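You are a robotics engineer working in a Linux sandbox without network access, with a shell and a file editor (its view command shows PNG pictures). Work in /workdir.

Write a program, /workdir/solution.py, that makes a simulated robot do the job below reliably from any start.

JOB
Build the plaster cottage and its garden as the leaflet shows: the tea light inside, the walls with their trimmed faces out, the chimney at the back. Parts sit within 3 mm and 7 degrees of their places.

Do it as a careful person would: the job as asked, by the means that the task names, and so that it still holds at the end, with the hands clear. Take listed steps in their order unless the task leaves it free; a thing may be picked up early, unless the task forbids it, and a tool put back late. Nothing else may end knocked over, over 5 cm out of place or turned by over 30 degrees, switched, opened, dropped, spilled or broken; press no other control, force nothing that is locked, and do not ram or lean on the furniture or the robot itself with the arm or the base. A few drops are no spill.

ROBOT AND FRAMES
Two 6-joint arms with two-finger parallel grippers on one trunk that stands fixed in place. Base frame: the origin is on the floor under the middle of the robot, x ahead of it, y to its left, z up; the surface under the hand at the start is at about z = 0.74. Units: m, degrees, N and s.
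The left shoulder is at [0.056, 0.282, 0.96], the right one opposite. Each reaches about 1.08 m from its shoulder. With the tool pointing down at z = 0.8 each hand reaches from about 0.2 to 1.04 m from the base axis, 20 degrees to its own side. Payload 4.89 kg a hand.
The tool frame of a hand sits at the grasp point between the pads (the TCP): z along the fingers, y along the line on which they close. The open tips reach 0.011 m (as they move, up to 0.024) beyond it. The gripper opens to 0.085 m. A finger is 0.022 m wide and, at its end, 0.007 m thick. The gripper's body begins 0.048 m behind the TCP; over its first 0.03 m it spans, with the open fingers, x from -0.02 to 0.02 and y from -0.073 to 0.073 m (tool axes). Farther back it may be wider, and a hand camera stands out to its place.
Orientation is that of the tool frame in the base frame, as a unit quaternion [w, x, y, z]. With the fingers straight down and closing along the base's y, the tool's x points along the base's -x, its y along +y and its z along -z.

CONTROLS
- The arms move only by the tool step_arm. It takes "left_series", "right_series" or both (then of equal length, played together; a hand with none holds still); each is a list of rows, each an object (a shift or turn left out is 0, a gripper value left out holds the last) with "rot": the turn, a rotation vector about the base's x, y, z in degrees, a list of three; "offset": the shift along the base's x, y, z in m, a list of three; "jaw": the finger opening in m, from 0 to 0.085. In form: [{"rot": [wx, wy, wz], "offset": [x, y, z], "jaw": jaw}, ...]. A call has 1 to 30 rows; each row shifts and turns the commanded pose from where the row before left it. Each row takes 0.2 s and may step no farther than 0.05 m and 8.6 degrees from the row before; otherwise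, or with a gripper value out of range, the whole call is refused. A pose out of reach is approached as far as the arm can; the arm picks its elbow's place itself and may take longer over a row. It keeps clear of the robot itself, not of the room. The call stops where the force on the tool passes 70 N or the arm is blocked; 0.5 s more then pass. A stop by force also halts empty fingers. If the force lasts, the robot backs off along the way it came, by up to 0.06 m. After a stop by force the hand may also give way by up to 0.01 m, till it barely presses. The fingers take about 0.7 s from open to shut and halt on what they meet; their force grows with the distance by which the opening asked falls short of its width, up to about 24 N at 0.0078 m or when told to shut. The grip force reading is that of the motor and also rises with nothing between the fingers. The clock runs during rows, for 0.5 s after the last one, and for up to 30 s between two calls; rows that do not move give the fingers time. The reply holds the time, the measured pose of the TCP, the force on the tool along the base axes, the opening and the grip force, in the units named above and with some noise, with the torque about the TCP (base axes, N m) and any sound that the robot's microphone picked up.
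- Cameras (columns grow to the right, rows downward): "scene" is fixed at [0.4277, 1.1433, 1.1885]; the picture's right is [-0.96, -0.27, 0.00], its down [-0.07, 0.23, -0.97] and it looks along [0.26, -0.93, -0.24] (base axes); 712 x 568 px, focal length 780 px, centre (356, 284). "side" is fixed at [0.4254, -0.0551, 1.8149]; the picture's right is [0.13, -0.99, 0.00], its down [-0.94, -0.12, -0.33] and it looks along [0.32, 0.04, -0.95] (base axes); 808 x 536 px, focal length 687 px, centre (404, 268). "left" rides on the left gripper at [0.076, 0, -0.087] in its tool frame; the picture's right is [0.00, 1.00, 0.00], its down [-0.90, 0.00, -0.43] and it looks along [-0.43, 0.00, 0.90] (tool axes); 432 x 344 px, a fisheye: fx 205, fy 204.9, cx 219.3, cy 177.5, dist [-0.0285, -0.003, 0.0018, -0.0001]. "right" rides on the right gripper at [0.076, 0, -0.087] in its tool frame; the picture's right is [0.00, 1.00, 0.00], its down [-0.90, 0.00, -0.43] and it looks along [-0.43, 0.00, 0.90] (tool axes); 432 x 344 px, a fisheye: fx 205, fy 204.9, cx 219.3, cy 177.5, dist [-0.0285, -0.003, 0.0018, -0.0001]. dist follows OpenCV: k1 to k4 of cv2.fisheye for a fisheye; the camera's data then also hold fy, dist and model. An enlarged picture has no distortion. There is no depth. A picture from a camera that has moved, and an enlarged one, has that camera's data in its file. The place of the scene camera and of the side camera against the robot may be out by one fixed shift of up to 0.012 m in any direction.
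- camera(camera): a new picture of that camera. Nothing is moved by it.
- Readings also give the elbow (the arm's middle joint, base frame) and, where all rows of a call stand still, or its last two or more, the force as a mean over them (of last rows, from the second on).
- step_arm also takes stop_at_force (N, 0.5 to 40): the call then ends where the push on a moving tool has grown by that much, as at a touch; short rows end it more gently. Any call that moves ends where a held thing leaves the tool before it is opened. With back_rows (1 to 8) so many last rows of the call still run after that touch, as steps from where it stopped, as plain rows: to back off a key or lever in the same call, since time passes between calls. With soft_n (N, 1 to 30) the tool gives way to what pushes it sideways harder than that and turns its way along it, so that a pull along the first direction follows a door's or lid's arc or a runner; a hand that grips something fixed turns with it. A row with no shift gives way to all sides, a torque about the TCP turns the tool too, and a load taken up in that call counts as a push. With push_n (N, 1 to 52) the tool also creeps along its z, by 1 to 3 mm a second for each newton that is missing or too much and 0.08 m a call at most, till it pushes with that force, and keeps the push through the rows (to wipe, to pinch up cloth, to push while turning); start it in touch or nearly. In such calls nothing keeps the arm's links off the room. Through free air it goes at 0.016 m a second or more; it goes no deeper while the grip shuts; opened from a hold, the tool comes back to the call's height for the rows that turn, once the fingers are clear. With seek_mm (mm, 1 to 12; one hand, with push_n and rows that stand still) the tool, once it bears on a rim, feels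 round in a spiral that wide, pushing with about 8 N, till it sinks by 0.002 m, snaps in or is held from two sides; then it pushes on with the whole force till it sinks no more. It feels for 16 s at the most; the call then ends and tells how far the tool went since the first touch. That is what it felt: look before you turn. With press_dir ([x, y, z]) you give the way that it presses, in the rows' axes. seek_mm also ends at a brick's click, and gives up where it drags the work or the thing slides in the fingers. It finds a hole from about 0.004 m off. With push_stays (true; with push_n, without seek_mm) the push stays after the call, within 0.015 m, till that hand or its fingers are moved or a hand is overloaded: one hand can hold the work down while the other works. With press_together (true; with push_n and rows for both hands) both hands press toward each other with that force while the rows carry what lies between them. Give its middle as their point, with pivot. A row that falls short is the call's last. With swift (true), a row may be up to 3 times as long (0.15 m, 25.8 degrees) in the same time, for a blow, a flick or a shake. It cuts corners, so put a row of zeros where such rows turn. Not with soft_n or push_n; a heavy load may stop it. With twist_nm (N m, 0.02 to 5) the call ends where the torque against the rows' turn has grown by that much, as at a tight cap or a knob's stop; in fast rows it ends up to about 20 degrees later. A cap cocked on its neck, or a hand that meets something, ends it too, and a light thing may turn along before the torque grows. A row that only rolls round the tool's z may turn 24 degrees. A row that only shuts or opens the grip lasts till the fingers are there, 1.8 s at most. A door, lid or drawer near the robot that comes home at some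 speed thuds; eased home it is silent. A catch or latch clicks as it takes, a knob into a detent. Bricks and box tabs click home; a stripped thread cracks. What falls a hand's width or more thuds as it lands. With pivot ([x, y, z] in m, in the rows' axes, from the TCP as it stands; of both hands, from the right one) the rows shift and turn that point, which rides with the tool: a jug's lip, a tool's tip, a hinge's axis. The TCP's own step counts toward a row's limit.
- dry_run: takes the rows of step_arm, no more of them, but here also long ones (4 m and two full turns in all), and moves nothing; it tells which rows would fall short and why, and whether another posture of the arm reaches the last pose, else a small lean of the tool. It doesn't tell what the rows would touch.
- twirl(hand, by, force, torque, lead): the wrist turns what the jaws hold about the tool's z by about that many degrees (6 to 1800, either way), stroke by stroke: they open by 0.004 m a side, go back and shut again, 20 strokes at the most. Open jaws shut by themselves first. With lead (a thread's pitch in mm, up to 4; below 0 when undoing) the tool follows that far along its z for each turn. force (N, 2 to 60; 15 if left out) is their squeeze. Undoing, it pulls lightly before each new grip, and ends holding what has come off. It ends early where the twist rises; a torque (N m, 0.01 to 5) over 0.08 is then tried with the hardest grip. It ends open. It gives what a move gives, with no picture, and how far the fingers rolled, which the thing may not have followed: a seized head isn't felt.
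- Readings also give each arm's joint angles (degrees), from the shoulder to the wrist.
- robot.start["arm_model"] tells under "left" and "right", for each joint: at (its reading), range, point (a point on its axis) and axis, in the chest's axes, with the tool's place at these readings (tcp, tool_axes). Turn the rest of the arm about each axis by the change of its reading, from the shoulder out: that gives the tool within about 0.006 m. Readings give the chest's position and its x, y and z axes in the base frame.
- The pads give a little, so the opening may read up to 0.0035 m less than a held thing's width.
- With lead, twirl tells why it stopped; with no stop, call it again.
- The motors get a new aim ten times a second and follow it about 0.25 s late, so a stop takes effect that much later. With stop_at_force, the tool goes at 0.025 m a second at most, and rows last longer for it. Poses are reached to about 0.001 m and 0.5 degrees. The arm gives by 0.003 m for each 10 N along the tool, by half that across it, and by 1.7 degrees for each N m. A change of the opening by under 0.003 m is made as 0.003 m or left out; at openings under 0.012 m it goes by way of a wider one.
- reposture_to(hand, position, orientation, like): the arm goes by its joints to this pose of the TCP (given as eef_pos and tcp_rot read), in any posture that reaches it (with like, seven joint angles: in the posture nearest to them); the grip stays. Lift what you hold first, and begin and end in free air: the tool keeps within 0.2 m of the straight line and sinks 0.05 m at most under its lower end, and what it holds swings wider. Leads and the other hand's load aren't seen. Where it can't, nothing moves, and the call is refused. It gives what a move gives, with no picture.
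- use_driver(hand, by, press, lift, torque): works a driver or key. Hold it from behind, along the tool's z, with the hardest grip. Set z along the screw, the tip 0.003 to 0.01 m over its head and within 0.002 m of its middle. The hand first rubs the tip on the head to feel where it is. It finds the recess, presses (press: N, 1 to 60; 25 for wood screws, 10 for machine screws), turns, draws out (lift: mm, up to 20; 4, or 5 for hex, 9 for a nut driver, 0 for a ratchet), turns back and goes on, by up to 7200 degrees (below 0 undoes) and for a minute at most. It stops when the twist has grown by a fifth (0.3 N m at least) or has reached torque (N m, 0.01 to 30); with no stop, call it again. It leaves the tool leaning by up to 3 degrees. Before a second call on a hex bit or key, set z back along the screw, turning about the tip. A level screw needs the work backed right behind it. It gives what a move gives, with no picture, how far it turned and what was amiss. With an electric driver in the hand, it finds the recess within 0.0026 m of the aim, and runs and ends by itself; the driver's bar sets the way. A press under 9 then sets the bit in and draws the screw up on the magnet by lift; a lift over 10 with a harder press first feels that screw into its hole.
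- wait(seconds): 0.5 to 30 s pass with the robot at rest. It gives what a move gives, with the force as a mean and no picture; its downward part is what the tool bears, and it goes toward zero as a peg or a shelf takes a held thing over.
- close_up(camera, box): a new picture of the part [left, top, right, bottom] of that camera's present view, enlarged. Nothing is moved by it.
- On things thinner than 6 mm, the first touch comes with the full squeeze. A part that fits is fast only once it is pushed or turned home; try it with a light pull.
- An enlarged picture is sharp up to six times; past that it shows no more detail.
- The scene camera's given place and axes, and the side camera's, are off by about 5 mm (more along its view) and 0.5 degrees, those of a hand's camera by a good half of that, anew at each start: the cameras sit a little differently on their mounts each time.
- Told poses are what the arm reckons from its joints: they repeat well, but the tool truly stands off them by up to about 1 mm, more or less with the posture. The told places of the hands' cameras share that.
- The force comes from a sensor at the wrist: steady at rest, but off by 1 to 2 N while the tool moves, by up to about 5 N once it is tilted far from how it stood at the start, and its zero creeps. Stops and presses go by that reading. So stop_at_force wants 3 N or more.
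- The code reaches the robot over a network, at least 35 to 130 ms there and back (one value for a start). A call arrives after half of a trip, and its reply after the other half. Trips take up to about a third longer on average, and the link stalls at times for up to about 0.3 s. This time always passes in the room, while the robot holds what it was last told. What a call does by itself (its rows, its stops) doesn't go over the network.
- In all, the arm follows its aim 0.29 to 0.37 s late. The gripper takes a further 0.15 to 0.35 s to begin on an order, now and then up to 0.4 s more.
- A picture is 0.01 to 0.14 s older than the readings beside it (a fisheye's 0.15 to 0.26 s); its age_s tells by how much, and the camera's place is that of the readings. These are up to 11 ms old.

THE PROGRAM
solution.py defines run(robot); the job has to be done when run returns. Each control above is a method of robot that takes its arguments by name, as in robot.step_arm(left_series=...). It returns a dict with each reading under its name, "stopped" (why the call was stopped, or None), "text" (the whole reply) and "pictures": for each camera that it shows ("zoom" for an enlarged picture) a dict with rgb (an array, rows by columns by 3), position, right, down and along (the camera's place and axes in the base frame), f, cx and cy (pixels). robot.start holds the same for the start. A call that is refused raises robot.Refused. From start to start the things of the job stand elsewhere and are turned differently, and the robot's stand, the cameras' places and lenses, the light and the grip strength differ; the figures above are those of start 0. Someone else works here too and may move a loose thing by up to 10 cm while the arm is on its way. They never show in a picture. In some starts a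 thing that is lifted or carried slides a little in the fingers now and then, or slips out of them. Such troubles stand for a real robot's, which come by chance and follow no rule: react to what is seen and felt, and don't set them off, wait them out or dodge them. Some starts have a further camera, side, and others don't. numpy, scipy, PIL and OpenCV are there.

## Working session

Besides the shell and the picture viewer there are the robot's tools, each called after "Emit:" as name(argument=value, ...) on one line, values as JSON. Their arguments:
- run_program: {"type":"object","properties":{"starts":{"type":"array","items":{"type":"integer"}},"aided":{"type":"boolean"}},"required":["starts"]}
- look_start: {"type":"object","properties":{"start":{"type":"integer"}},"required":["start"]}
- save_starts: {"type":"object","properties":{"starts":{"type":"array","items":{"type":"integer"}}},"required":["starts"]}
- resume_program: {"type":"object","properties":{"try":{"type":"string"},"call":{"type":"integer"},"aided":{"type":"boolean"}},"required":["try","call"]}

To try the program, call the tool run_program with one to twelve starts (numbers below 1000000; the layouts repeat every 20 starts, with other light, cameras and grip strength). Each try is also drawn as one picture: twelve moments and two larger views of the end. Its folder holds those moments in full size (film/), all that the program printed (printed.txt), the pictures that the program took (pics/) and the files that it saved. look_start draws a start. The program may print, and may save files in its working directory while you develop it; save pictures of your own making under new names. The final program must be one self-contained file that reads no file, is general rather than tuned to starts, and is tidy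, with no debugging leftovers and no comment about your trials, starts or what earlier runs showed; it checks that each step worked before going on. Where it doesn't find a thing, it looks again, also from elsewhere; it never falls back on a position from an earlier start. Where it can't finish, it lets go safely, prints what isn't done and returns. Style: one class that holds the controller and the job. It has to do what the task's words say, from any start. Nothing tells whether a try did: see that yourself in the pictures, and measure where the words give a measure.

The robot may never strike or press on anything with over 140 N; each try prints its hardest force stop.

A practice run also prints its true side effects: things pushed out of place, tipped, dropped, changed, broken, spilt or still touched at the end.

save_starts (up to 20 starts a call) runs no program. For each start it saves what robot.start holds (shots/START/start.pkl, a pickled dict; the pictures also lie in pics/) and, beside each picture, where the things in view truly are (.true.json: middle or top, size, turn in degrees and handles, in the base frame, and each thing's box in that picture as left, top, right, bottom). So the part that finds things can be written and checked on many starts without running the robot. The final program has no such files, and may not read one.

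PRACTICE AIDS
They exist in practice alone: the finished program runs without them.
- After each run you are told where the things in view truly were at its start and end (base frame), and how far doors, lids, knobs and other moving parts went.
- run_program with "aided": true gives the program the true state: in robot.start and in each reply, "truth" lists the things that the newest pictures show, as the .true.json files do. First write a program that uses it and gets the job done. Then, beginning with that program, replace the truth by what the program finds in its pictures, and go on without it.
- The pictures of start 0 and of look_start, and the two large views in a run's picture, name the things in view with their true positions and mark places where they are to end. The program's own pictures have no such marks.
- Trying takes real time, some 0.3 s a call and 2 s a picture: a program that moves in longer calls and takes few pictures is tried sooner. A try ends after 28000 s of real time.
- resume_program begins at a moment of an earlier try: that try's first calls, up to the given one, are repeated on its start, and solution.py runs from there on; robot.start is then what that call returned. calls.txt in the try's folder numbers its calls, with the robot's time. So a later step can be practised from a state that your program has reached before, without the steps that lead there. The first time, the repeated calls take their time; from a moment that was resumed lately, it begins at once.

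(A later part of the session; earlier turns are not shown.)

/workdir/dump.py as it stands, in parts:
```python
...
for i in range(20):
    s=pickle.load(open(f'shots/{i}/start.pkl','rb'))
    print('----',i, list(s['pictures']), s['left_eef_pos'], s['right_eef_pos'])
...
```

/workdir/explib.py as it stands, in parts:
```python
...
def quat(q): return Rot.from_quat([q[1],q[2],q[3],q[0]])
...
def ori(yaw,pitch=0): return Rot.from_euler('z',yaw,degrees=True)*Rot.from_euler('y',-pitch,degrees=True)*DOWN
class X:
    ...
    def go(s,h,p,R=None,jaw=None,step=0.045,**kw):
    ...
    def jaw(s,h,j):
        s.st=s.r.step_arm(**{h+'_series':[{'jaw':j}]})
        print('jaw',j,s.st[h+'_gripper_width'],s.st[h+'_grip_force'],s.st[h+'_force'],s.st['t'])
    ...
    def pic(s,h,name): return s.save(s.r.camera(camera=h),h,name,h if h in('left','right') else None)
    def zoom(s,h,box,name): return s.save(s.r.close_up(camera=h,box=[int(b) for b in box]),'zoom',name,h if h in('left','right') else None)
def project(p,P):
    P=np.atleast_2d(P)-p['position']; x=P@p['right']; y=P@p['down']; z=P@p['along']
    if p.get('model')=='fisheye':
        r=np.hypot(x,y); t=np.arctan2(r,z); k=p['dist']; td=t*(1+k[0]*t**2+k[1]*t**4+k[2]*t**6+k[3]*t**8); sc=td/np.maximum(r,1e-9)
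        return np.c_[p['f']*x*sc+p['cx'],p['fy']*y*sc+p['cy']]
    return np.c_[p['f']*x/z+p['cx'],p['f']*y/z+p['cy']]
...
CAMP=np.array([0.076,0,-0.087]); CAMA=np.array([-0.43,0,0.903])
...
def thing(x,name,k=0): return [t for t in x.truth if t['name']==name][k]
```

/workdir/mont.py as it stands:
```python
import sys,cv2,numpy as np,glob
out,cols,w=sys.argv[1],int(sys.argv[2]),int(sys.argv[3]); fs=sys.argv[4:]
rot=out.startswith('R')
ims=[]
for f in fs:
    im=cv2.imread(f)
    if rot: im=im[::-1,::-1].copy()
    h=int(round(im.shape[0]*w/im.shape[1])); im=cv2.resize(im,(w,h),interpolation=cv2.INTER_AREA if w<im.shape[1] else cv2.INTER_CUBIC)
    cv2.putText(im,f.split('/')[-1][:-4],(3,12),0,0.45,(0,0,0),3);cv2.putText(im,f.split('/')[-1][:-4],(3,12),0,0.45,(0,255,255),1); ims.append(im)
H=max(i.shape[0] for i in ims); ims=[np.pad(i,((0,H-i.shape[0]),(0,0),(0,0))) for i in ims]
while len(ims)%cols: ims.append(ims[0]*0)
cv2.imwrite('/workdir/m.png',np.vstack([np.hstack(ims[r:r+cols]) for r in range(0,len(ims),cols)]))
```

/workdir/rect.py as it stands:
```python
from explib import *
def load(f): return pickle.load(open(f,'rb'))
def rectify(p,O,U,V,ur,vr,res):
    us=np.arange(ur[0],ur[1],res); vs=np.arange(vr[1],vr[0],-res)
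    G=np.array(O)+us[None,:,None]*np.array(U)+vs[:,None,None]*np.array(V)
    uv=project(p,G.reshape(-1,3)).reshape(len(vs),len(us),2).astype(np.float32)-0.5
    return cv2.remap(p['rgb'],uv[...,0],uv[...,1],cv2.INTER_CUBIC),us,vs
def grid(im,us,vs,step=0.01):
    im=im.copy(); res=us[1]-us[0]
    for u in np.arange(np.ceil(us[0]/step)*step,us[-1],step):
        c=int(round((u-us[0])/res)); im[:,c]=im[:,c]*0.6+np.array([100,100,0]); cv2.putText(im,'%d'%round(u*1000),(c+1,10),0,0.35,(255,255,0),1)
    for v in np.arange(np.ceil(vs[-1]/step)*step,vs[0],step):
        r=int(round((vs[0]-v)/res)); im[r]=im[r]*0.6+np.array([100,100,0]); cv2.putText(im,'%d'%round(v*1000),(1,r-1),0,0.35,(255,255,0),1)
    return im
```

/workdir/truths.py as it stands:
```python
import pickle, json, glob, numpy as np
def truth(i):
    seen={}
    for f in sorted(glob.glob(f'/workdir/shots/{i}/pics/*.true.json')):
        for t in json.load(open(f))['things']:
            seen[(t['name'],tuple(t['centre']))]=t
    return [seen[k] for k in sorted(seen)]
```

Emit:
run_program(starts=[0], aided=true)

```text
start 0: the program ran to its end; ended at 211 s after 136 calls; force stops 1, the hardest at 86 N; side effects: none; picture: runs/005_start0/film.png
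truly, at the start (base frame, m): garden base middle [0.825, -0.091, 0.748], turned -87.0 degrees; door gable middle [0.822, 0.287, 0.797], turned -61.0 degrees; heart gable middle [0.875, 0.188, 0.797], turned -61.0 degrees; window wall middle [0.765, 0.256, 0.776], turned -61.0 degrees; picket fence middle [0.708, 0.224, 0.768], turned -61.0 degrees; window wall middle [0.818, 0.157, 0.776], turned -61.0 degrees; picket fence middle [0.761, 0.126, 0.768], turned -61.0 degrees; cottage roof middle [0.745, -0.31, 0.78], turned -84.0 degrees; chimney middle [0.971, -0.479, 0.754], turned 64.0 degrees; battery tea light middle [0.667, 0.021, 0.758], turned -141.0 degrees; garden tree middle [0.65, -0.17, 0.772], turned 34.0 degrees; garden tree middle [0.671, -0.455, 0.772], turned -132.0 degrees; toadstool middle [0.626, -0.246, 0.758], turned -36.0 degrees; pond frog middle [0.652, -0.059, 0.746], turned 97.0 degrees; panel rack middle [0.792, 0.206, 0.748], turned -61.0 degrees; gift bow cast middle [0.727, 0.471, 0.746], turned -75.0 degrees
truly, at the end (base frame, m): garden base middle [0.825, -0.091, 0.748], turned -87.0 degrees; door gable middle [0.822, 0.287, 0.797], turned -61.0 degrees; heart gable middle [0.875, 0.188, 0.797], turned -61.0 degrees; window wall middle [0.765, 0.256, 0.776], turned -61.0 degrees; picket fence middle [0.708, 0.224, 0.768], turned -61.0 degrees; window wall middle [0.818, 0.157, 0.776], turned -61.0 degrees; picket fence middle [0.761, 0.126, 0.768], turned -61.0 degrees; cottage roof middle [0.745, -0.31, 0.78], turned -84.0 degrees; chimney middle [0.97, -0.479, 0.754], turned 64.0 degrees; battery tea light middle [0.667, 0.021, 0.758], turned -141.0 degrees; garden tree middle [0.65, -0.17, 0.772], turned 34.0 degrees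; garden tree middle [0.671, -0.455, 0.772], turned -132.0 degrees; toadstool middle [0.626, -0.246, 0.758], turned -35.0 degrees; pond frog middle [0.652, -0.06, 0.746], turned 96.0 degrees; panel rack middle [0.792, 0.206, 0.748], turned -61.0 degrees
l weight [-0.5, 0.0, -0.9] [0.01, -0.06, 0.0]
go right [ 0.626  -0.246   0.7806] err mm [0.  0.1 2.1] deg [0.11 0.   0.  ] stopped in row 6 (right hand): the force on the tool changed by as much as was asked; the commanded pose now lies on the row's line, as far along as the tool got [0.1, -0.5, 0.0] 0.032 23.5 90.1
jaw 0.054 0.0543 0.1 [0.0, -0.3, -0.2] 91.4
go right [ 0.971 -0.479  0.9  ] err mm [-6.2  3.1  0.2] deg [ 0.2  -0.16  0.46] None [-0.9, -0.5, -0.6] 0.0476 0.0 95.8
go right [ 0.971  -0.479   0.7791] err mm [ 0.3  0.4 -0.4] deg [ 0.09 -0.14 -0.02] None [-0.7, -0.3, -0.1] 0.0476 0.0 99.3
jaw 0 0.0248 23.4 [-0.5, -0.2, -0.1] 100.8
go right [ 0.971 -0.479  0.9  ] err mm [ -2.7   0.  -20.4] deg [-0.34  0.08 -0.02] None [-0.3, -0.3, -0.4] 0.0248 24.7 102.2
chimney weight [0.1, -0.3, -0.6] [0.06, 0.03, 0.0]
go right [ 0.971 -0.479  0.95 ] err mm [-19.3  21.8   3.5] deg [0.   0.   1.76] None [-0.2, 0.4, -0.5] 0.0248 23.9 124.7
go right [ 0.971  -0.479   0.7771] err mm [-0.1  0.4  1.5] deg [ 0.03 -0.36 -0.24] stopped in row 6 (right hand): the force on the tool changed by as much as was asked; the commanded pose now lies on the row's line, as far along as the tool got [-1.1, -0.4, 0.6] 0.0248 23.4 128.8
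jaw 0.047 0.0468 0.1 [-0.9, -0.5, 0.6] 130.4
go right [ 0.971 -0.479  0.95 ] err mm [ -2.3   0.4 -64.1] deg [ 0.01 -0.47 -0.24] None [-0.2, -0.3, -0.4] 0.0468 0.1 131.7
go right [ 0.652  -0.059   0.7699] err mm [0.4 0.  0.9] deg [-0.08 -0.09 -0.03] None [-0.3, 0.0, -0.3] 0.0497 0.1 138.7
jaw 0 0.0276 24.1 [-0.7, -0.1, -0.3] 140.6
pond frog weight [-0.3, -0.3, -0.8] [0.06, -0.04, -0.02]
go right [ 0.652  -0.059   0.7679] err mm [-0.3 -1.   3.2] deg [-0.4  -0.11 -0.11] stopped in row 6 (right hand): the force on the tool changed by as much as was asked; the commanded pose now lies on the row's line, as far along as the tool got [-0.2, -0.8, 0.3] 0.0276 23.6 166.9
jaw 0.05 0.0497 0.0 [-0.3, -0.6, -0.1] 168.2
go right [ 0.745  -0.31    0.8243] err mm [ 0.7 -0.2 -0.4] deg [-0.12  0.11 -0.16] None [0.1, -0.3, -0.2] 0.0416 0.0 176.1
jaw 0 0.022 23.6 [-0.2, -0.2, -0.1] 177.5
cottage roof weight [0.2, -0.7, -2.2] [0.1, 0.04, 0.0]
go right [ 0.745  -0.31    0.8223] err mm [0.5 0.3 1.8] deg [ 0.    0.   -0.16] stopped in row 7 (right hand): the force on the tool changed by as much as was asked; the commanded pose now lies on the row's line, as far along as the tool got [-0.5, -0.6, -0.7] 0.022 23.6 202.3
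jaw 0.041999999999999996 0.0424 0.0 [-0.4, -0.2, -0.3] 203.6
```

```bash
cd /workdir; r=$(ls -d runs/*|tail -1); python3 mont.py R 6 300 $r/v_*.png $r/g?.png $r/k_*.png $r/wall0.png
```

```text
(no output)
```

View /workdir/m.png

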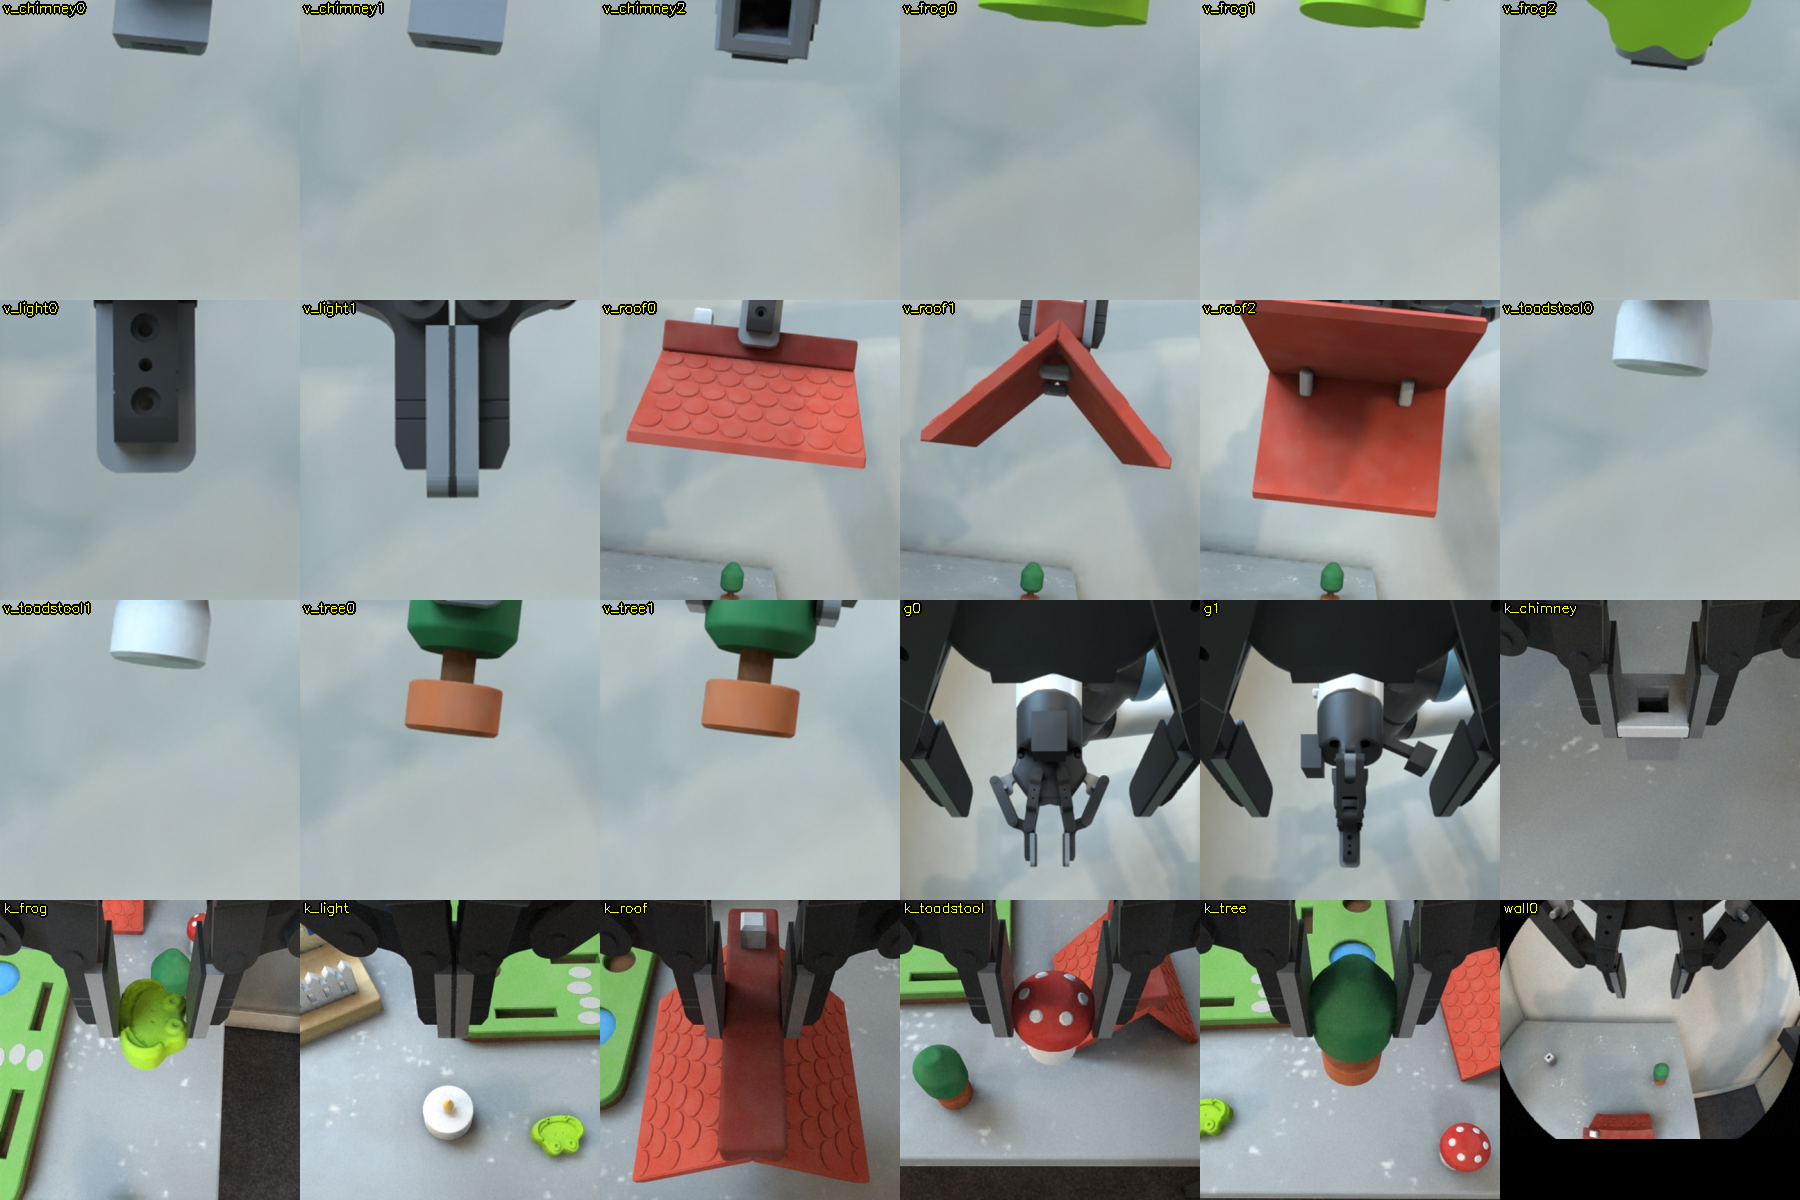

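```bash
cd /workdir; r=$(ls -d runs/*|tail -1); head -12 $r/printed.txt | cut -c1-330; python3 - <<'E'
from rect import *
for n in ('L0','g0','g1','v_light0','v_tree0','v_roof0'):
    p=load(f'runs/005_start0/{n}.pkl'); print(n,p['position'],p['along'],p.get('rtcp'),p['tcp'])
E
```

```text
go right [0.667 0.021 0.9  ] err mm [ 0.8 -1.5  2.4] deg [ 1.72 -0.34 -0.92] None [-1.0, -6.6, 1.2] 0.0584 0.0 13.5
go right [0.667  0.021  0.7922] err mm [-0.7  1.  57.6] deg [-0.23 -1.38  0.23] None [-5.8, -3.2, 3.3] 0.058 0.0 14.7
go right [0.667  0.021  0.7722] err mm [-1.4  0.9 74.9] deg [-0.34 -0.92  0.23] None [-3.9, -1.0, 1.3] 0.058 0.0 15.8
jaw 0 0.0 18.3 [-4.6, -1.8, 0.9] 17.8
go right [0.667 0.021 0.9  ] err mm [-1.2 -0.7 -5.5] deg [-0.46  0.57  0.11] None [-5.8, -0.9, -11.7] 0.0 18.0 18.9
battery tea light weight [-5.8, -0.9, -11.0] [-0.01, -0.45, -0.03]
go right [ 0.66   -0.1     1.0142] err mm [ 1.9 -0.7  5.9] deg [0.34 0.34 0.11] None [0.1, 0.0, -0.3] 0.0 17.9 22.2
go right [0.667  0.021  0.7822] err mm [  6.9   4.7 126.3] deg [ 2.87 -5.74 -0.11] stopped in row 4 (left hand): the force on the tool passed its limit at 86 N (the readings are from after the stop) (hand on the other arm); the commanded pose is now the measured one [-2.4, -0.5, 0.2] 0.0 18.3 32.0
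go right [0.667  0.021  0.7702] err mm [  6.3   4.2 137.5] deg [ 2.52 -4.7  -0.23] stopped in row 4 (right hand): the force on the tool changed by as much as was asked (hand on the other arm); the commanded pose now lies on the row's line, as far along as the tool got [-1.5, -0.5, 0.6] 0.0 17.9 36.1
jaw 0.057999999999999996 0.058 0.0 [-0.8, -0.1, 0.0] 37.9
go right [0.667 0.021 0.95 ] err mm [ -1.3  -3.4 -10.4] deg [-1.6   0.8  -0.34] None [-0.2, -5.0, -19.8] 0.0553 0.1 38.9
go right [ 0.65 -0.17  0.9 ] err mm [ 1.5  3.  10.2] deg [ 1.95 -1.03  0.46] None [-0.6, 0.1, -0.4] 0.0549 0.0 40.8
L0 [0.6593 0.1504 0.9908] [ 5.0e-04 -1.0e+00 -4.5e-03] None [0.6597, 0.0395, 1.022]
g0 [0.6591 0.1508 0.9907] [ 0.002  -1.     -0.0048] [0.6603, -0.0997, 1.0] [0.6596, 0.0398, 1.0218]
g1 [0.6591 0.1506 0.9907] [ 0.0018 -1.     -0.0048] [0.6604, -0.0996, 1.0001] [0.6596, 0.0397, 1.0218]
v_light0 [0.6592 0.1508 0.9907] [ 0.0018 -1.     -0.0048] [0.6619, -0.1005, 1.02] [0.6599, 0.0397, 1.0217]
v_tree0 [0.6532 0.1533 0.9619] [ 0.0144 -0.9991 -0.0409] [0.6597, -0.1001, 1.0265] [0.6588, 0.0414, 0.9886]
v_roof0 [0.6532 0.1535 0.9619] [ 0.0145 -0.9991 -0.0409] [0.6606, -0.1003, 1.0448] [0.6588, 0.0415, 0.9886]
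```

```bash
cd /workdir; cat explib.py > solution.py; cat >> solution.py <<'E'
def tip(w): return 0.011+np.sqrt(0.0575**2-(0.037-(0.0854-w)/2)**2)-0.044
def run(robot):
    x=X(robot)
    S=np.array([0.66,0.02,1.05])
    RL=ori(-90,64.6)
    x.go('left',[0.63,0.3,1.07])
    x.go('left',S-RL.apply(CAMP+CAMA*0.25)+[0,0.05,-0.01],RL)
    lp=x.pic('left','L0')
    S=S+[0,0.0,0]
    def shot(name,P,size):
        x.st=robot.wait(seconds=0.5)
        u,v=project(lp,P)[0]; r=205*np.arctan(size/2/0.3)
        p=x.zoom('left',[u-r,v-r,u+r,v+r],name); p['rtcp']=x.st['right_eef_pos']; p['rq']=x.st['right_tcp_rot']; p['rjaw']=x.st['right_gripper_width']; pickle.dump(p,open(name+'.pkl','wb'))
    for nm,w,h,yaw,size in [('battery tea light',.036,.009,0,.07),('garden tree',.033,.035,0,.09),('toadstool',.032,.019,0,.07),('chimney',.025,.015,-26,.07),('pond frog',.028,.006,97-180,.07),('cottage roof',.02,.060,-84+90,.17)]:
        t=thing(x,nm); c=np.array(t['centre']); n=nm.split()[-1]; R=ori(yaw); z=0.74+h+tip(w)
        x.go('right',[c[0]-0.02,c[1],0.88],R,jaw=w+0.022)
        x.go('right',[c[0],c[1],z+0.04],R)
        x.go('right',[c[0],c[1],z+0.02],R)
        x.go('right',[c[0],c[1],z],R,step=0.003,stop_at_force=4)
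        x.jaw('right',0)
        x.go('right',[c[0]-0.02,c[1],0.88],R)
        x.go('right',[0.66,min(c[1],-0.1),0.9],R)
        x.zoom('right',[160,110,280,230],'k_%s'%n)
        up=np.array([0,0,z-c[2]])
        x.go('right',S+up,ori(0)); shot('v_%s0'%n,S,size)
        x.go('right',S+up,ori(-90)); shot('v_%s1'%n,S,size)
        if n in('roof','chimney','frog'):
            x.go('right',S+up,ori(0))
            Q=Rot.from_euler('x',75,degrees=True)
            x.go('right',S+Q.apply(up),Q*ori(0)); shot('v_%s2'%n,S,size)
            x.go('right',S+up,ori(0))
        x.go('right',[0.66,min(c[1],-0.1),0.92],R)
        x.go('right',[c[0]-0.02,c[1],0.88],R)
        x.go('right',[c[0],c[1],z+0.03],R)
        x.go('right',[c[0],c[1],z+0.01],R)
        x.go('right',[c[0],c[1],z-0.002],R,step=0.002,stop_at_force=4)
        x.jaw('right',w+0.022)
        x.go('right',[c[0]-0.01,c[1],0.87],R)
    x.go('right',[0.7,-0.2,0.92],ori(0,0))
    p=np.array([0.7,-0.2,0.92])
    for k,d in enumerate([0,0,0,.0003,.0003,.0003,.0003,-.0005,-.0005,.001,.02,0,-.02,0,0]):
        r=robot.step_arm(right_series=[{'offset':[d,0,0]}]); p[0]+=d
        print('S',d,np.round((np.array(r['right_eef_pos'])-p)*1000,1),r['right_tcp_rot'],r['t'])
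    r=robot.step_arm(right_series=[{'offset':[0.045,0,0]}]*7); print(r['text'][:300],r['stopped'],[k for k in r if 'left' not in k and 'right' not in k])
    r=robot.step_arm(right_series=[{'offset':[-0.045,0,0]}]*2); print(r['right_eef_pos'])
    print(robot.dry_run(right_series=[{'offset':[0.3,0,0]}])['text'][:600])
E
```

```text
(no output)
```

Emit:
run_program(starts=[0], aided=true)

```text
start 0: the program ran to its end; ended at 247 s after 163 calls; force stops 0; side effects: none; picture: runs/006_start0/film.png
truly, at the start (base frame, m): garden base middle [0.825, -0.091, 0.748], turned -87.0 degrees; door gable middle [0.822, 0.287, 0.797], turned -61.0 degrees; heart gable middle [0.875, 0.188, 0.797], turned -61.0 degrees; window wall middle [0.765, 0.256, 0.776], turned -61.0 degrees; picket fence middle [0.708, 0.224, 0.768], turned -61.0 degrees; window wall middle [0.818, 0.157, 0.776], turned -61.0 degrees; picket fence middle [0.761, 0.126, 0.768], turned -61.0 degrees; cottage roof middle [0.745, -0.31, 0.78], turned -84.0 degrees; chimney middle [0.971, -0.479, 0.754], turned 64.0 degrees; battery tea light middle [0.667, 0.021, 0.758], turned -141.0 degrees; garden tree middle [0.65, -0.17, 0.772], turned 34.0 degrees; garden tree middle [0.671, -0.455, 0.772], turned -132.0 degrees; toadstool middle [0.626, -0.246, 0.758], turned -36.0 degrees; pond frog middle [0.652, -0.059, 0.746], turned 97.0 degrees; panel rack middle [0.792, 0.206, 0.748], turned -61.0 degrees; gift bow cast middle [0.727, 0.471, 0.746], turned -75.0 degrees
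truly, at the end (base frame, m): garden base middle [0.825, -0.091, 0.748], turned -87.0 degrees; door gable middle [0.822, 0.287, 0.797], turned -61.0 degrees; heart gable middle [0.875, 0.188, 0.797], turned -61.0 degrees; window wall middle [0.765, 0.256, 0.776], turned -61.0 degrees; picket fence middle [0.708, 0.224, 0.768], turned -61.0 degrees; window wall middle [0.818, 0.157, 0.776], turned -61.0 degrees; picket fence middle [0.761, 0.126, 0.768], turned -61.0 degrees; cottage roof middle [0.746, -0.309, 0.78], turned -84.0 degrees; chimney middle [0.971, -0.479, 0.754], turned 64.0 degrees; battery tea light middle [0.667, 0.021, 0.758], turned -141.0 degrees; garden tree middle [0.649, -0.17, 0.772], turned 33.0 degrees; garden tree middle [0.671, -0.455, 0.772], turned -132.0 degrees; toadstool middle [0.625, -0.241, 0.758], turned -37.0 degrees; pond frog middle [0.652, -0.059, 0.746], turned 96.0 degrees; leaflet middle [1.089, -0.002, 0.873], turned -105.0 degrees; panel rack middle [0.792, 0.206, 0.748], turned -61.0 degrees
as the tool got [-0.3, -0.5, 1.0] 0.0248 23.4 143.0
jaw 0.047 0.0468 0.0 [-0.4, -0.7, 0.5] 144.4
go right [ 0.652  -0.059   0.7699] err mm [-0.1  0.2  0.7] deg [ 0.09 -0.08 -0.03] None [-0.6, -0.2, -0.4] 0.0497 0.0 153.3
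jaw 0 0.0279 23.9 [-1.3, -0.7, 2.8] 155.7
go right [ 0.652  -0.059   0.7679] err mm [0.2 0.1 2.9] deg [-0.4  -0.11 -0.19] stopped in row 6 (right hand): the force on the tool changed by as much as was asked; the commanded pose now lies on the row's line, as far along as the tool got [-0.6, -0.7, 0.1] 0.0276 23.5 184.3
jaw 0.05 0.0497 0.0 [-0.5, -0.9, -0.3] 185.6
go right [ 0.745  -0.31    0.8243] err mm [-0.3 -0.7 -0.1] deg [0.   0.   0.31] None [-0.3, -0.4, -0.2] 0.0416 0.1 194.0
jaw 0 0.022 24.1 [-0.8, -0.4, 0.8] 196.2
go right [ 0.745  -0.31    0.8223] err mm [0.6 0.7 1.8] deg [-0.01  0.11  0.31] stopped in row 6 (right hand): the force on the tool changed by as much as was asked; the commanded pose now lies on the row's line, as far along as the tool got [-0.5, -1.0, 1.2] 0.022 23.2 224.3
jaw 0.041999999999999996 0.0424 0.1 [-0.1, -0.9, 0.3] 225.9
S 0 [-0.7  0.   0.3] [0.002, 0.0, 1.0, -0.001] 229.3
S 0 [-0.6  0.   0.3] [0.002, 0.0, 1.0, -0.001] 230.3
S 0 [-0.6  0.   0.3] [0.002, 0.0, 1.0, -0.001] 231.2
S 0.0003 [-0.9  0.   0.3] [0.002, 0.0, 1.0, -0.001] 232.2
S 0.0003 [-0.2  0.2  0.4] [0.002, 0.0, 1.0, -0.001] 233.1
S 0.0003 [-0.5  0.2  0.4] [0.002, 0.0, 1.0, -0.001] 234.1
S 0.0003 [-0.8  0.2  0.4] [0.002, 0.0, 1.0, -0.001] 235.2
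S -0.0005 [-0.3  0.2  0.4] [0.002, 0.0, 1.0, -0.001] 236.1
S -0.0005 [0.2 0.2 0.4] [0.002, 0.0, 1.0, -0.001] 237.1
S 0.001 [-0.8  0.2  0.4] [0.002, 0.0, 1.0, -0.001] 238.0
S 0.02 [-0.6 -0.6 -0.3] [0.001, 0.0, 1.0, -0.001] 239.0
S 0 [-0.7 -0.6 -0.1] [0.002, 0.0, 1.0, -0.001] 239.9
S -0.02 [-0.3 -0.5  0.3] [0.003, 0.0, 1.0, -0.001] 240.9
S 0 [-0.1 -0.5  0.3] [0.002, 0.0, 1.0, -0.001] 241.9
S 0 [-0.1 -0.5  0.3] [0.002, 0.0, 1.0, -0.001] 242.8
t: 245.0
left_eef_pos: [0.6594, 0.2086, 1.0704]
left_tcp_rot: [0.38, 0.596, 0.599, -0.376]
left_force: [-0.1, -0.3, -2.8]
left_torque: [-0.32, 0.05, 0.06]
left_gripper_width: 0.0852
left_grip_force: 0.1
left_joint angles: [-13.6, 17.7, 0.0, 94.4, 86.5, 28.5, -118.8]
left_elbow: [0.187, 0.444, 1.3651 None ['stopped', 'text', 't', 'chest position', 'chest axes', 'truth', 'pictures']
[0.8457, -0.2012, 0.9196]
right hand would fall short: row 1 (row 1: joint 3 at its end (1 is at the shoulder); short by 0.209 m and 0.0 degrees; no clear posture reaches the last pose from here)
```

```bash
cd /workdir; r=$(ls -d runs/*|tail -1); grep -v "^jaw" $r/printed.txt | cut -c1-200 | grep -v "stopped in row" | head -30; python3 - <<'E'
from rect import *
import glob
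r=sorted(glob.glob('runs/*'))[-1]
rows=[]
for group,half,res in ((('light0','tree0','toadstool0','chimney0','frog0','frog1'),.04,.00027),(('roof0','roof1'),.07,.00016)):
  ims=[]
  for n in group:
    p=load(f'{r}/v_{n}.pkl'); w=p['rjaw']
    O=np.array(p['rtcp'])+[0,0.054 if n=='roof1' else 0,0]
    top=0.02 if half<.05 else 0.005
    im,us,vs=rectify(p,O,[-1,0,0],[0,0,1],(-half*.8,half*.8) if half<.05 else (-half,half),(-0.075 if half<.05 else -0.095,top),res*(0.8 if half<.05 else 1))
    ims.append(grid(im,us,vs))
  rows.append(np.hstack(ims))
W=max(i.shape[1] for i in rows)
cv2.imwrite('m.png',np.vstack([np.pad(i,((0,0),(0,W-i.shape[1]),(0,0))) for i in rows])[...,::-1])
E
```

```text
go right [0.667  0.021  0.7722] err mm [ 0.  -0.1  0.2] deg [0. 0. 0.] None [-0.4, -0.2, -0.2] 0.058 0.1 12.8
go right [ 0.65   -0.17    0.7985] err mm [0.4 0.3 0.7] deg [-0.11 -0.23 -0.23] None [-0.6, 0.0, -0.6] 0.0549 0.0 43.8
go right [ 0.626  -0.246   0.7826] err mm [ 0.3 -0.5  0.6] deg [-0.23 -0.11  0.11] None [-0.5, -0.3, 0.2] 0.0549 0.1 73.9
go right [ 0.971  -0.479   0.7791] err mm [-0.4 -0.1 -0.3] deg [0.   0.   0.35] None [-0.1, -0.5, -0.6] 0.0472 0.0 105.2
go right [ 0.652  -0.059   0.7699] err mm [-0.1  0.2  0.7] deg [ 0.09 -0.08 -0.03] None [-0.6, -0.2, -0.4] 0.0497 0.0 153.3
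go right [ 0.745  -0.31    0.8243] err mm [-0.3 -0.7 -0.1] deg [0.   0.   0.31] None [-0.3, -0.4, -0.2] 0.0416 0.1 194.0
S 0 [-0.7  0.   0.3] [0.002, 0.0, 1.0, -0.001] 229.3
S 0 [-0.6  0.   0.3] [0.002, 0.0, 1.0, -0.001] 230.3
S 0 [-0.6  0.   0.3] [0.002, 0.0, 1.0, -0.001] 231.2
S 0.0003 [-0.9  0.   0.3] [0.002, 0.0, 1.0, -0.001] 232.2
S 0.0003 [-0.2  0.2  0.4] [0.002, 0.0, 1.0, -0.001] 233.1
S 0.0003 [-0.5  0.2  0.4] [0.002, 0.0, 1.0, -0.001] 234.1
S 0.0003 [-0.8  0.2  0.4] [0.002, 0.0, 1.0, -0.001] 235.2
S -0.0005 [-0.3  0.2  0.4] [0.002, 0.0, 1.0, -0.001] 236.1
S -0.0005 [0.2 0.2 0.4] [0.002, 0.0, 1.0, -0.001] 237.1
S 0.001 [-0.8  0.2  0.4] [0.002, 0.0, 1.0, -0.001] 238.0
S 0.02 [-0.6 -0.6 -0.3] [0.001, 0.0, 1.0, -0.001] 239.0
S 0 [-0.7 -0.6 -0.1] [0.002, 0.0, 1.0, -0.001] 239.9
S -0.02 [-0.3 -0.5  0.3] [0.003, 0.0, 1.0, -0.001] 240.9
S 0 [-0.1 -0.5  0.3] [0.002, 0.0, 1.0, -0.001] 241.9
S 0 [-0.1 -0.5  0.3] [0.002, 0.0, 1.0, -0.001] 242.8
t: 245.0
left_eef_pos: [0.6594, 0.2086, 1.0704]
left_tcp_rot: [0.38, 0.596, 0.599, -0.376]
left_force: [-0.1, -0.3, -2.8]
left_torque: [-0.32, 0.05, 0.06]
left_gripper_width: 0.0852
left_grip_force: 0.1
left_joint angles: [-13.6, 17.7, 0.0, 94.4, 86.5, 28.5, -118.8]
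left_elbow: [0.187, 0.444, 1.3651 None ['stopped', 'text', 't', 'chest position', 'chest axes', 'truth', 'pictures']
```

View /workdir/m.png

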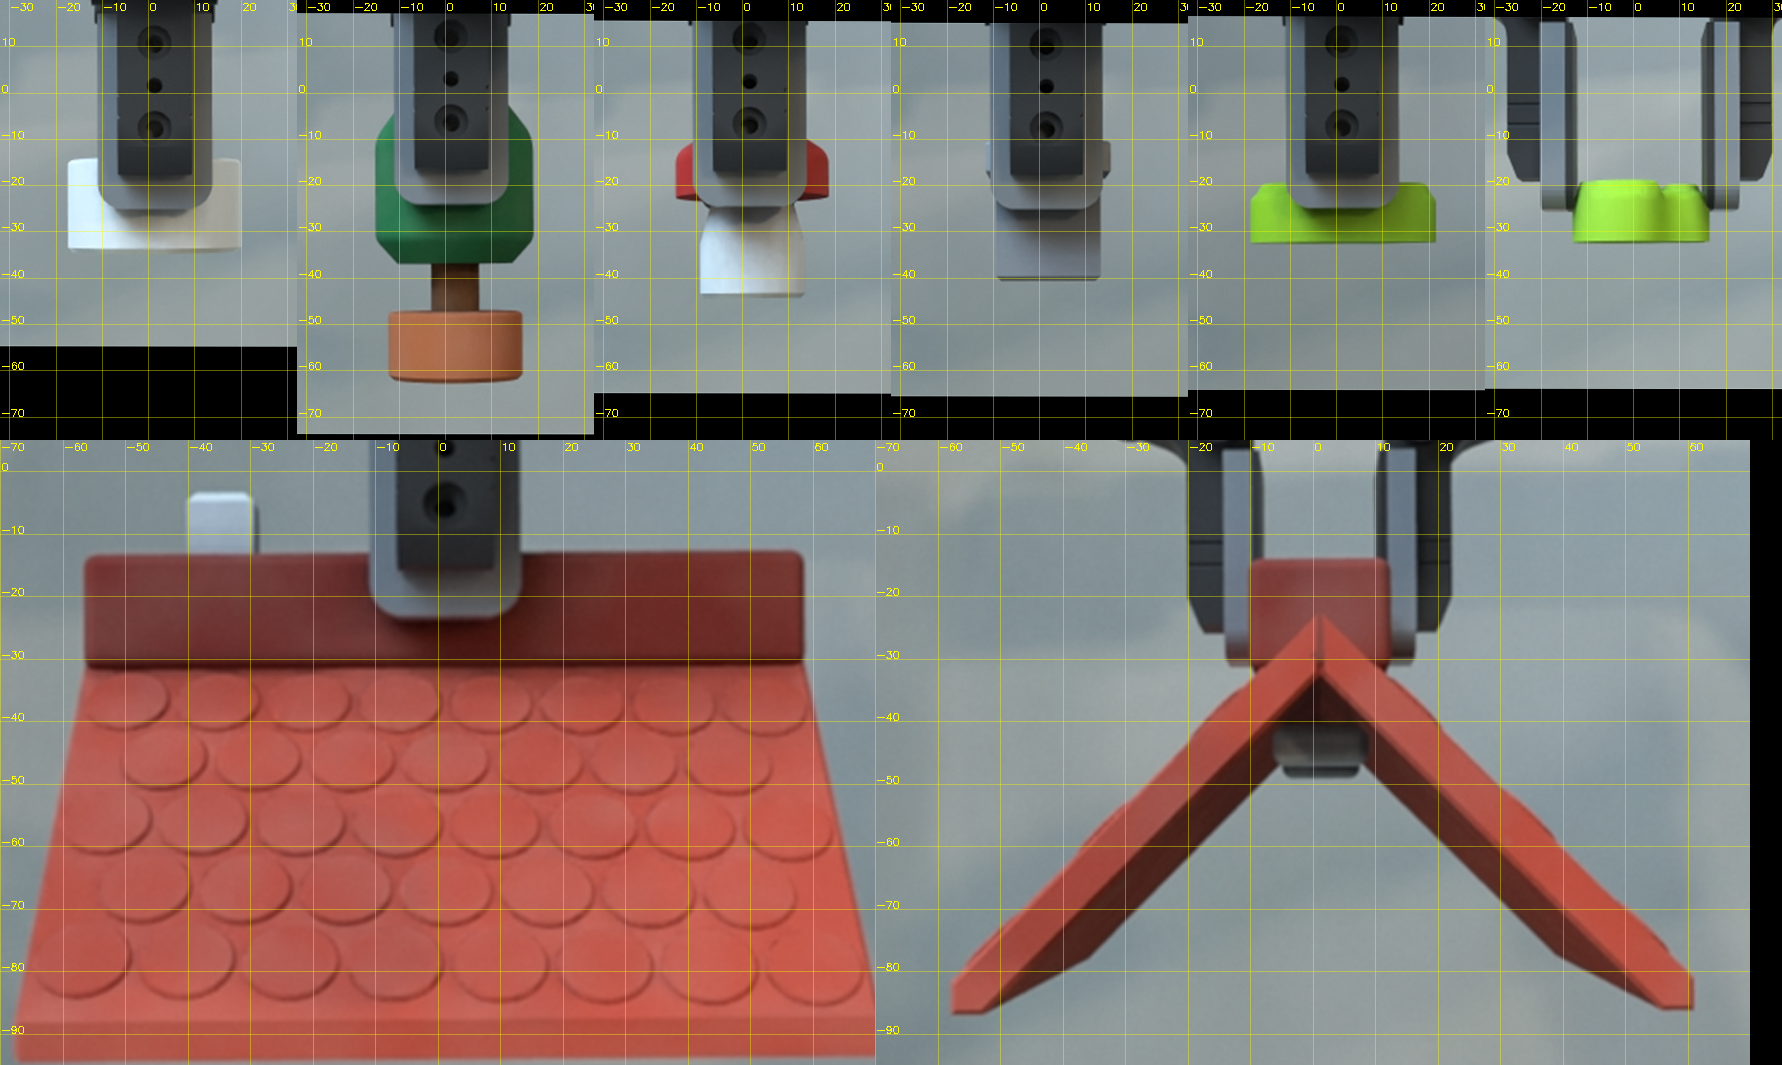

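```bash
cd /workdir
python3 - <<'E'
from rect import *
from truths import *
ims=[]
for i in (0,12,14,2,3,13):
    s=load(f'shots/{i}/start.pkl'); p=s['pictures']['side']
    im,us,vs=rectify(p,[0,0,0.74],[0,-1,0],[1,0,0],(-.1,1.0),(0.4,1.35),0.0019)
    im=grid(im,us,vs,0.1); cv2.putText(im,str(i),(20,40),0,1,(255,0,0),2); ims.append(im)
    print(i,[(t['name'],t['centre'][:2],t['yaw']) for t in truth(i) if t['name'] in('gift bow cast','cottage roof','chimney')])
cv2.imwrite('m.png',np.vstack([np.hstack(ims[:3]),np.hstack(ims[3:])])[...,::-1])
print([t for t in load('runs/003_start0/x_full.pkl')['truth'] if t['name']=='leaflet'])
E
```

```text
0 [('chimney', [0.971, -0.479], 64.0), ('cottage roof', [0.745, -0.31], -84.0), ('gift bow cast', [0.727, 0.471], -75.0)]
12 [('chimney', [0.978, -0.432], 175.0), ('cottage roof', [0.986, -0.615], 168.0), ('gift bow cast', [0.727, 0.421], -75.0)]
14 [('chimney', [0.877, -0.722], -4.0), ('cottage roof', [0.854, -0.567], -180.0), ('gift bow cast', [0.727, 0.321], -75.0)]
2 [('chimney', [0.82, -0.482], 11.0), ('cottage roof', [0.687, -0.58], 108.0), ('gift bow cast', [0.677, 0.371], -75.0)]
3 [('chimney', [0.947, -0.576], 87.0), ('cottage roof', [0.778, -0.434], -62.0), ('gift bow cast', [0.627, 0.421], -75.0)]
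13 [('chimney', [0.778, -0.362], -14.0), ('cottage roof', [0.952, -0.312], -160.0), ('gift bow cast', [0.677, 0.521], -75.0)]
[{'name': 'leaflet', 'centre': [1.089, -0.002, 0.873], 'size': [0.42, 0.193, 0.265], 'yaw': -105.0, 'tilt': 0, 'foot_top_z': [0.74, 1.005]}]
```

View /workdir/m.png

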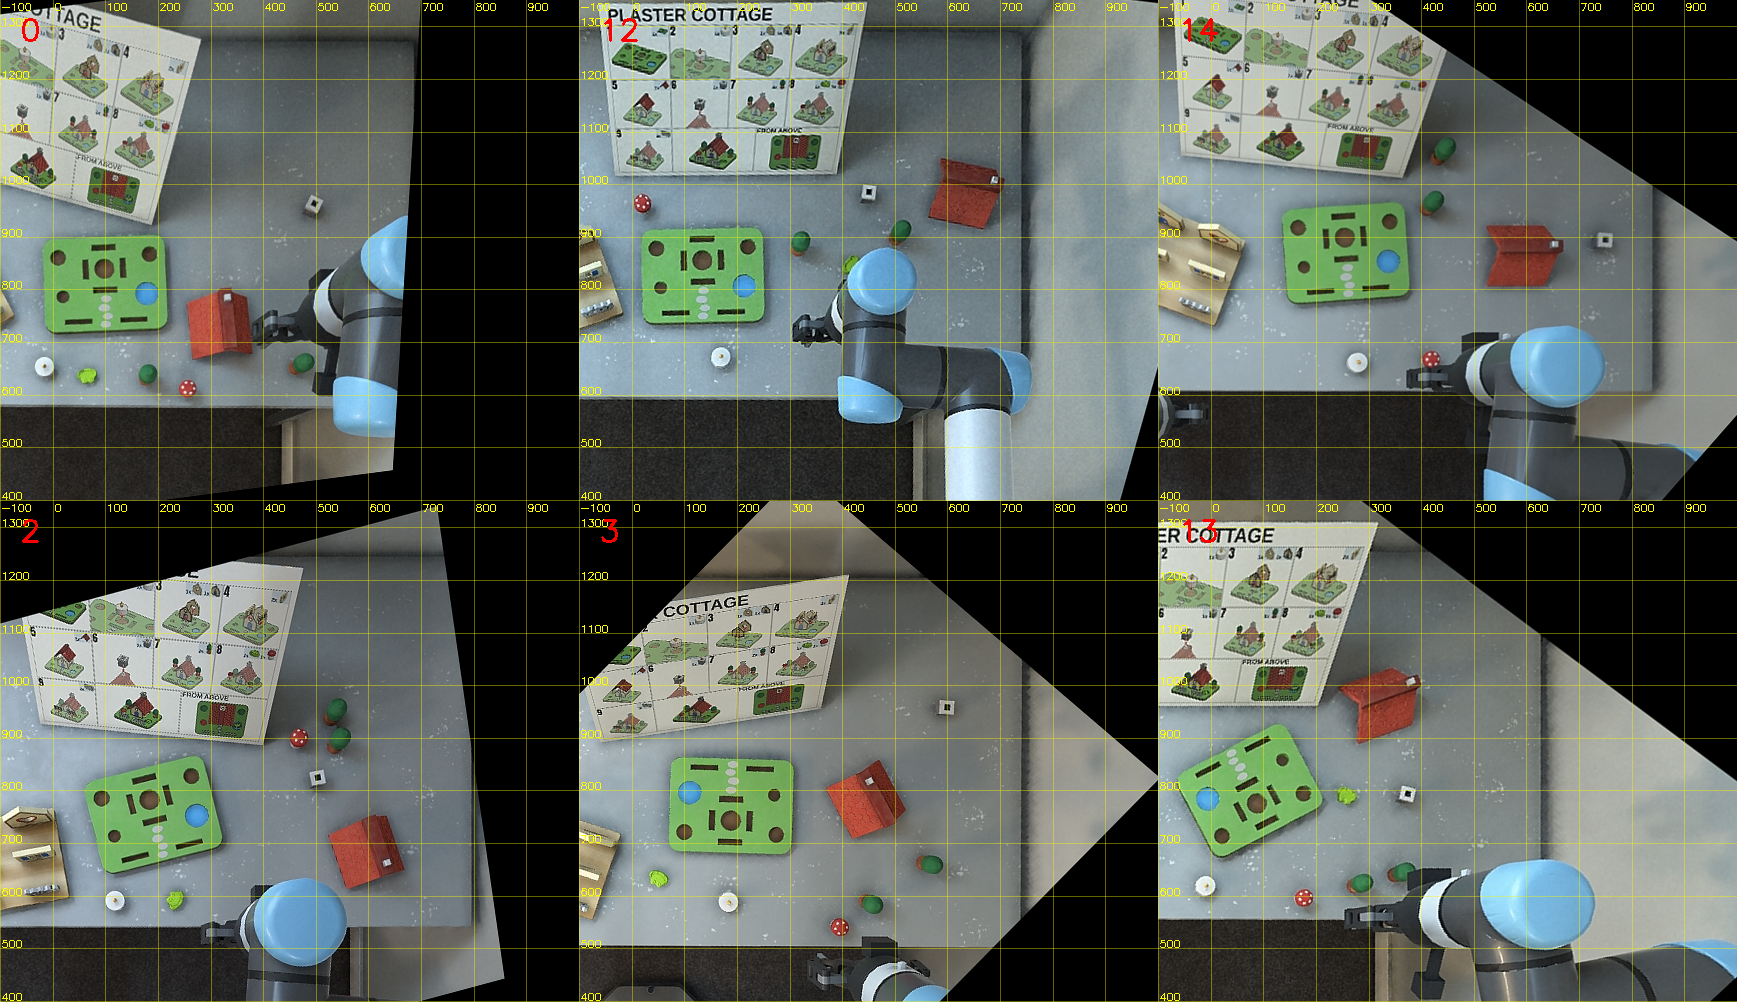

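```bash
cd /workdir
python3 - <<'E'
from rect import *
# frog from below
p=load('runs/006_start0/v_frog2.pkl'); R=quat(p['rq']).as_matrix(); t=np.array(p['rtcp'])
O=t+R[:,2]*0.0312
im,us,vs=rectify(p,O,R[:,0],R[:,1],(-.03,.03),(-.03,.03),0.00012)
a=grid(im,us,vs)
p=load('runs/004_start0/p_frog3.pkl'); y=np.radians(97)
im,us,vs=rectify(p,[0.652,-0.059,0.750],[np.cos(y),np.sin(y),0],[-np.sin(y),np.cos(y),0],(-.03,.03),(-.03,.03),0.00012)
b=grid(im,us,vs)
f=im.astype(float); m=((f[...,1]-f[...,2])/(f[...,1]+5)>0.35).astype(np.uint8)
c=max(cv2.findContours(m,cv2.RETR_EXTERNAL,cv2.CHAIN_APPROX_NONE)[0],key=len)
P=np.c_[us[c[:,0,0]],vs[c[:,0,1]]]*1000; print(P.min(0),P.max(0)); ce=(P.min(0)+P.max(0))/2
q=cv2.approxPolyDP(c,2,True)[:,0]; print(np.round(np.c_[us[q[:,0]],vs[q[:,1]]]*1000-ce,1).tolist())
p=load('runs/006_start0/v_roof2.pkl'); R=quat(p['rq']).as_matrix(); t=np.array(p['rtcp'])
im,us,vs=rectify(p,t+R[:,2]*0.047,R[:,0],R[:,1],(-.06,.06),(-.06,.06),0.00024); c3=grid(im,us,vs)
# leaflet
y=np.radians(-105); U=np.array([np.cos(y),np.sin(y),0]); B=np.array([-np.sin(y),np.cos(y),0])
O=np.array([1.089,-0.002,0.74])-B*0.0965; L=np.hypot(.193,.265); V=(B*.193+np.array([0,0,.265]))/L
p=load('runs/002_start0/x_leaf_scene.pkl'); im,us,vs=rectify(p,O,U,V,(-.24,.24),(-.03,.36),0.00065); d=grid(im,us,vs,0.05)
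p=load('runs/003_start0/x_z.pkl'); im,us,vs=rectify(p,O,U,V,(-.24,.24),(-.03,.36),0.00065); e=grid(im,us,vs,0.05)
r1=np.hstack([a[:500,:500],b[:500,:500],c3[:500,:500]]); r2=np.hstack([d,e]); W=max(r1.shape[1],r2.shape[1])
cv2.imwrite('m.png',np.vstack([np.pad(i,((0,0),(0,W-i.shape[1]),(0,0))) for i in (r1,r2)])[...,::-1])
E
```

```text
[-18.72 -15.12] [19.32 12.96]
[[18.7, -0.2], [17.6, 1.8], [12.8, 6.1], [10.1, 11.6], [8.1, 13.4], [6.5, 14.0], [4.9, 14.0], [-0.5, 11.4], [-2.6, 12.0], [-5.2, 13.4], [-7.0, 13.8], [-8.7, 13.4], [-10.3, 12.5], [-11.5, 10.6], [-12.5, 6.2], [-18.1, 1.3], [-19.0, -1.2], [-19.0, -3.8], [-18.4, -6.1], [-16.7, -8.6], [-14.8, -10.3], [-12.1, -11.9], [-8.8, -13.1], [-5.0, -13.8], [2.6, -13.9], [7.3, -13.2], [10.5, -12.2], [13.0, -11.2], [15.9, -9.2], [17.7, -7.2], [18.7, -5.0], [19.0, -2.9]]
```

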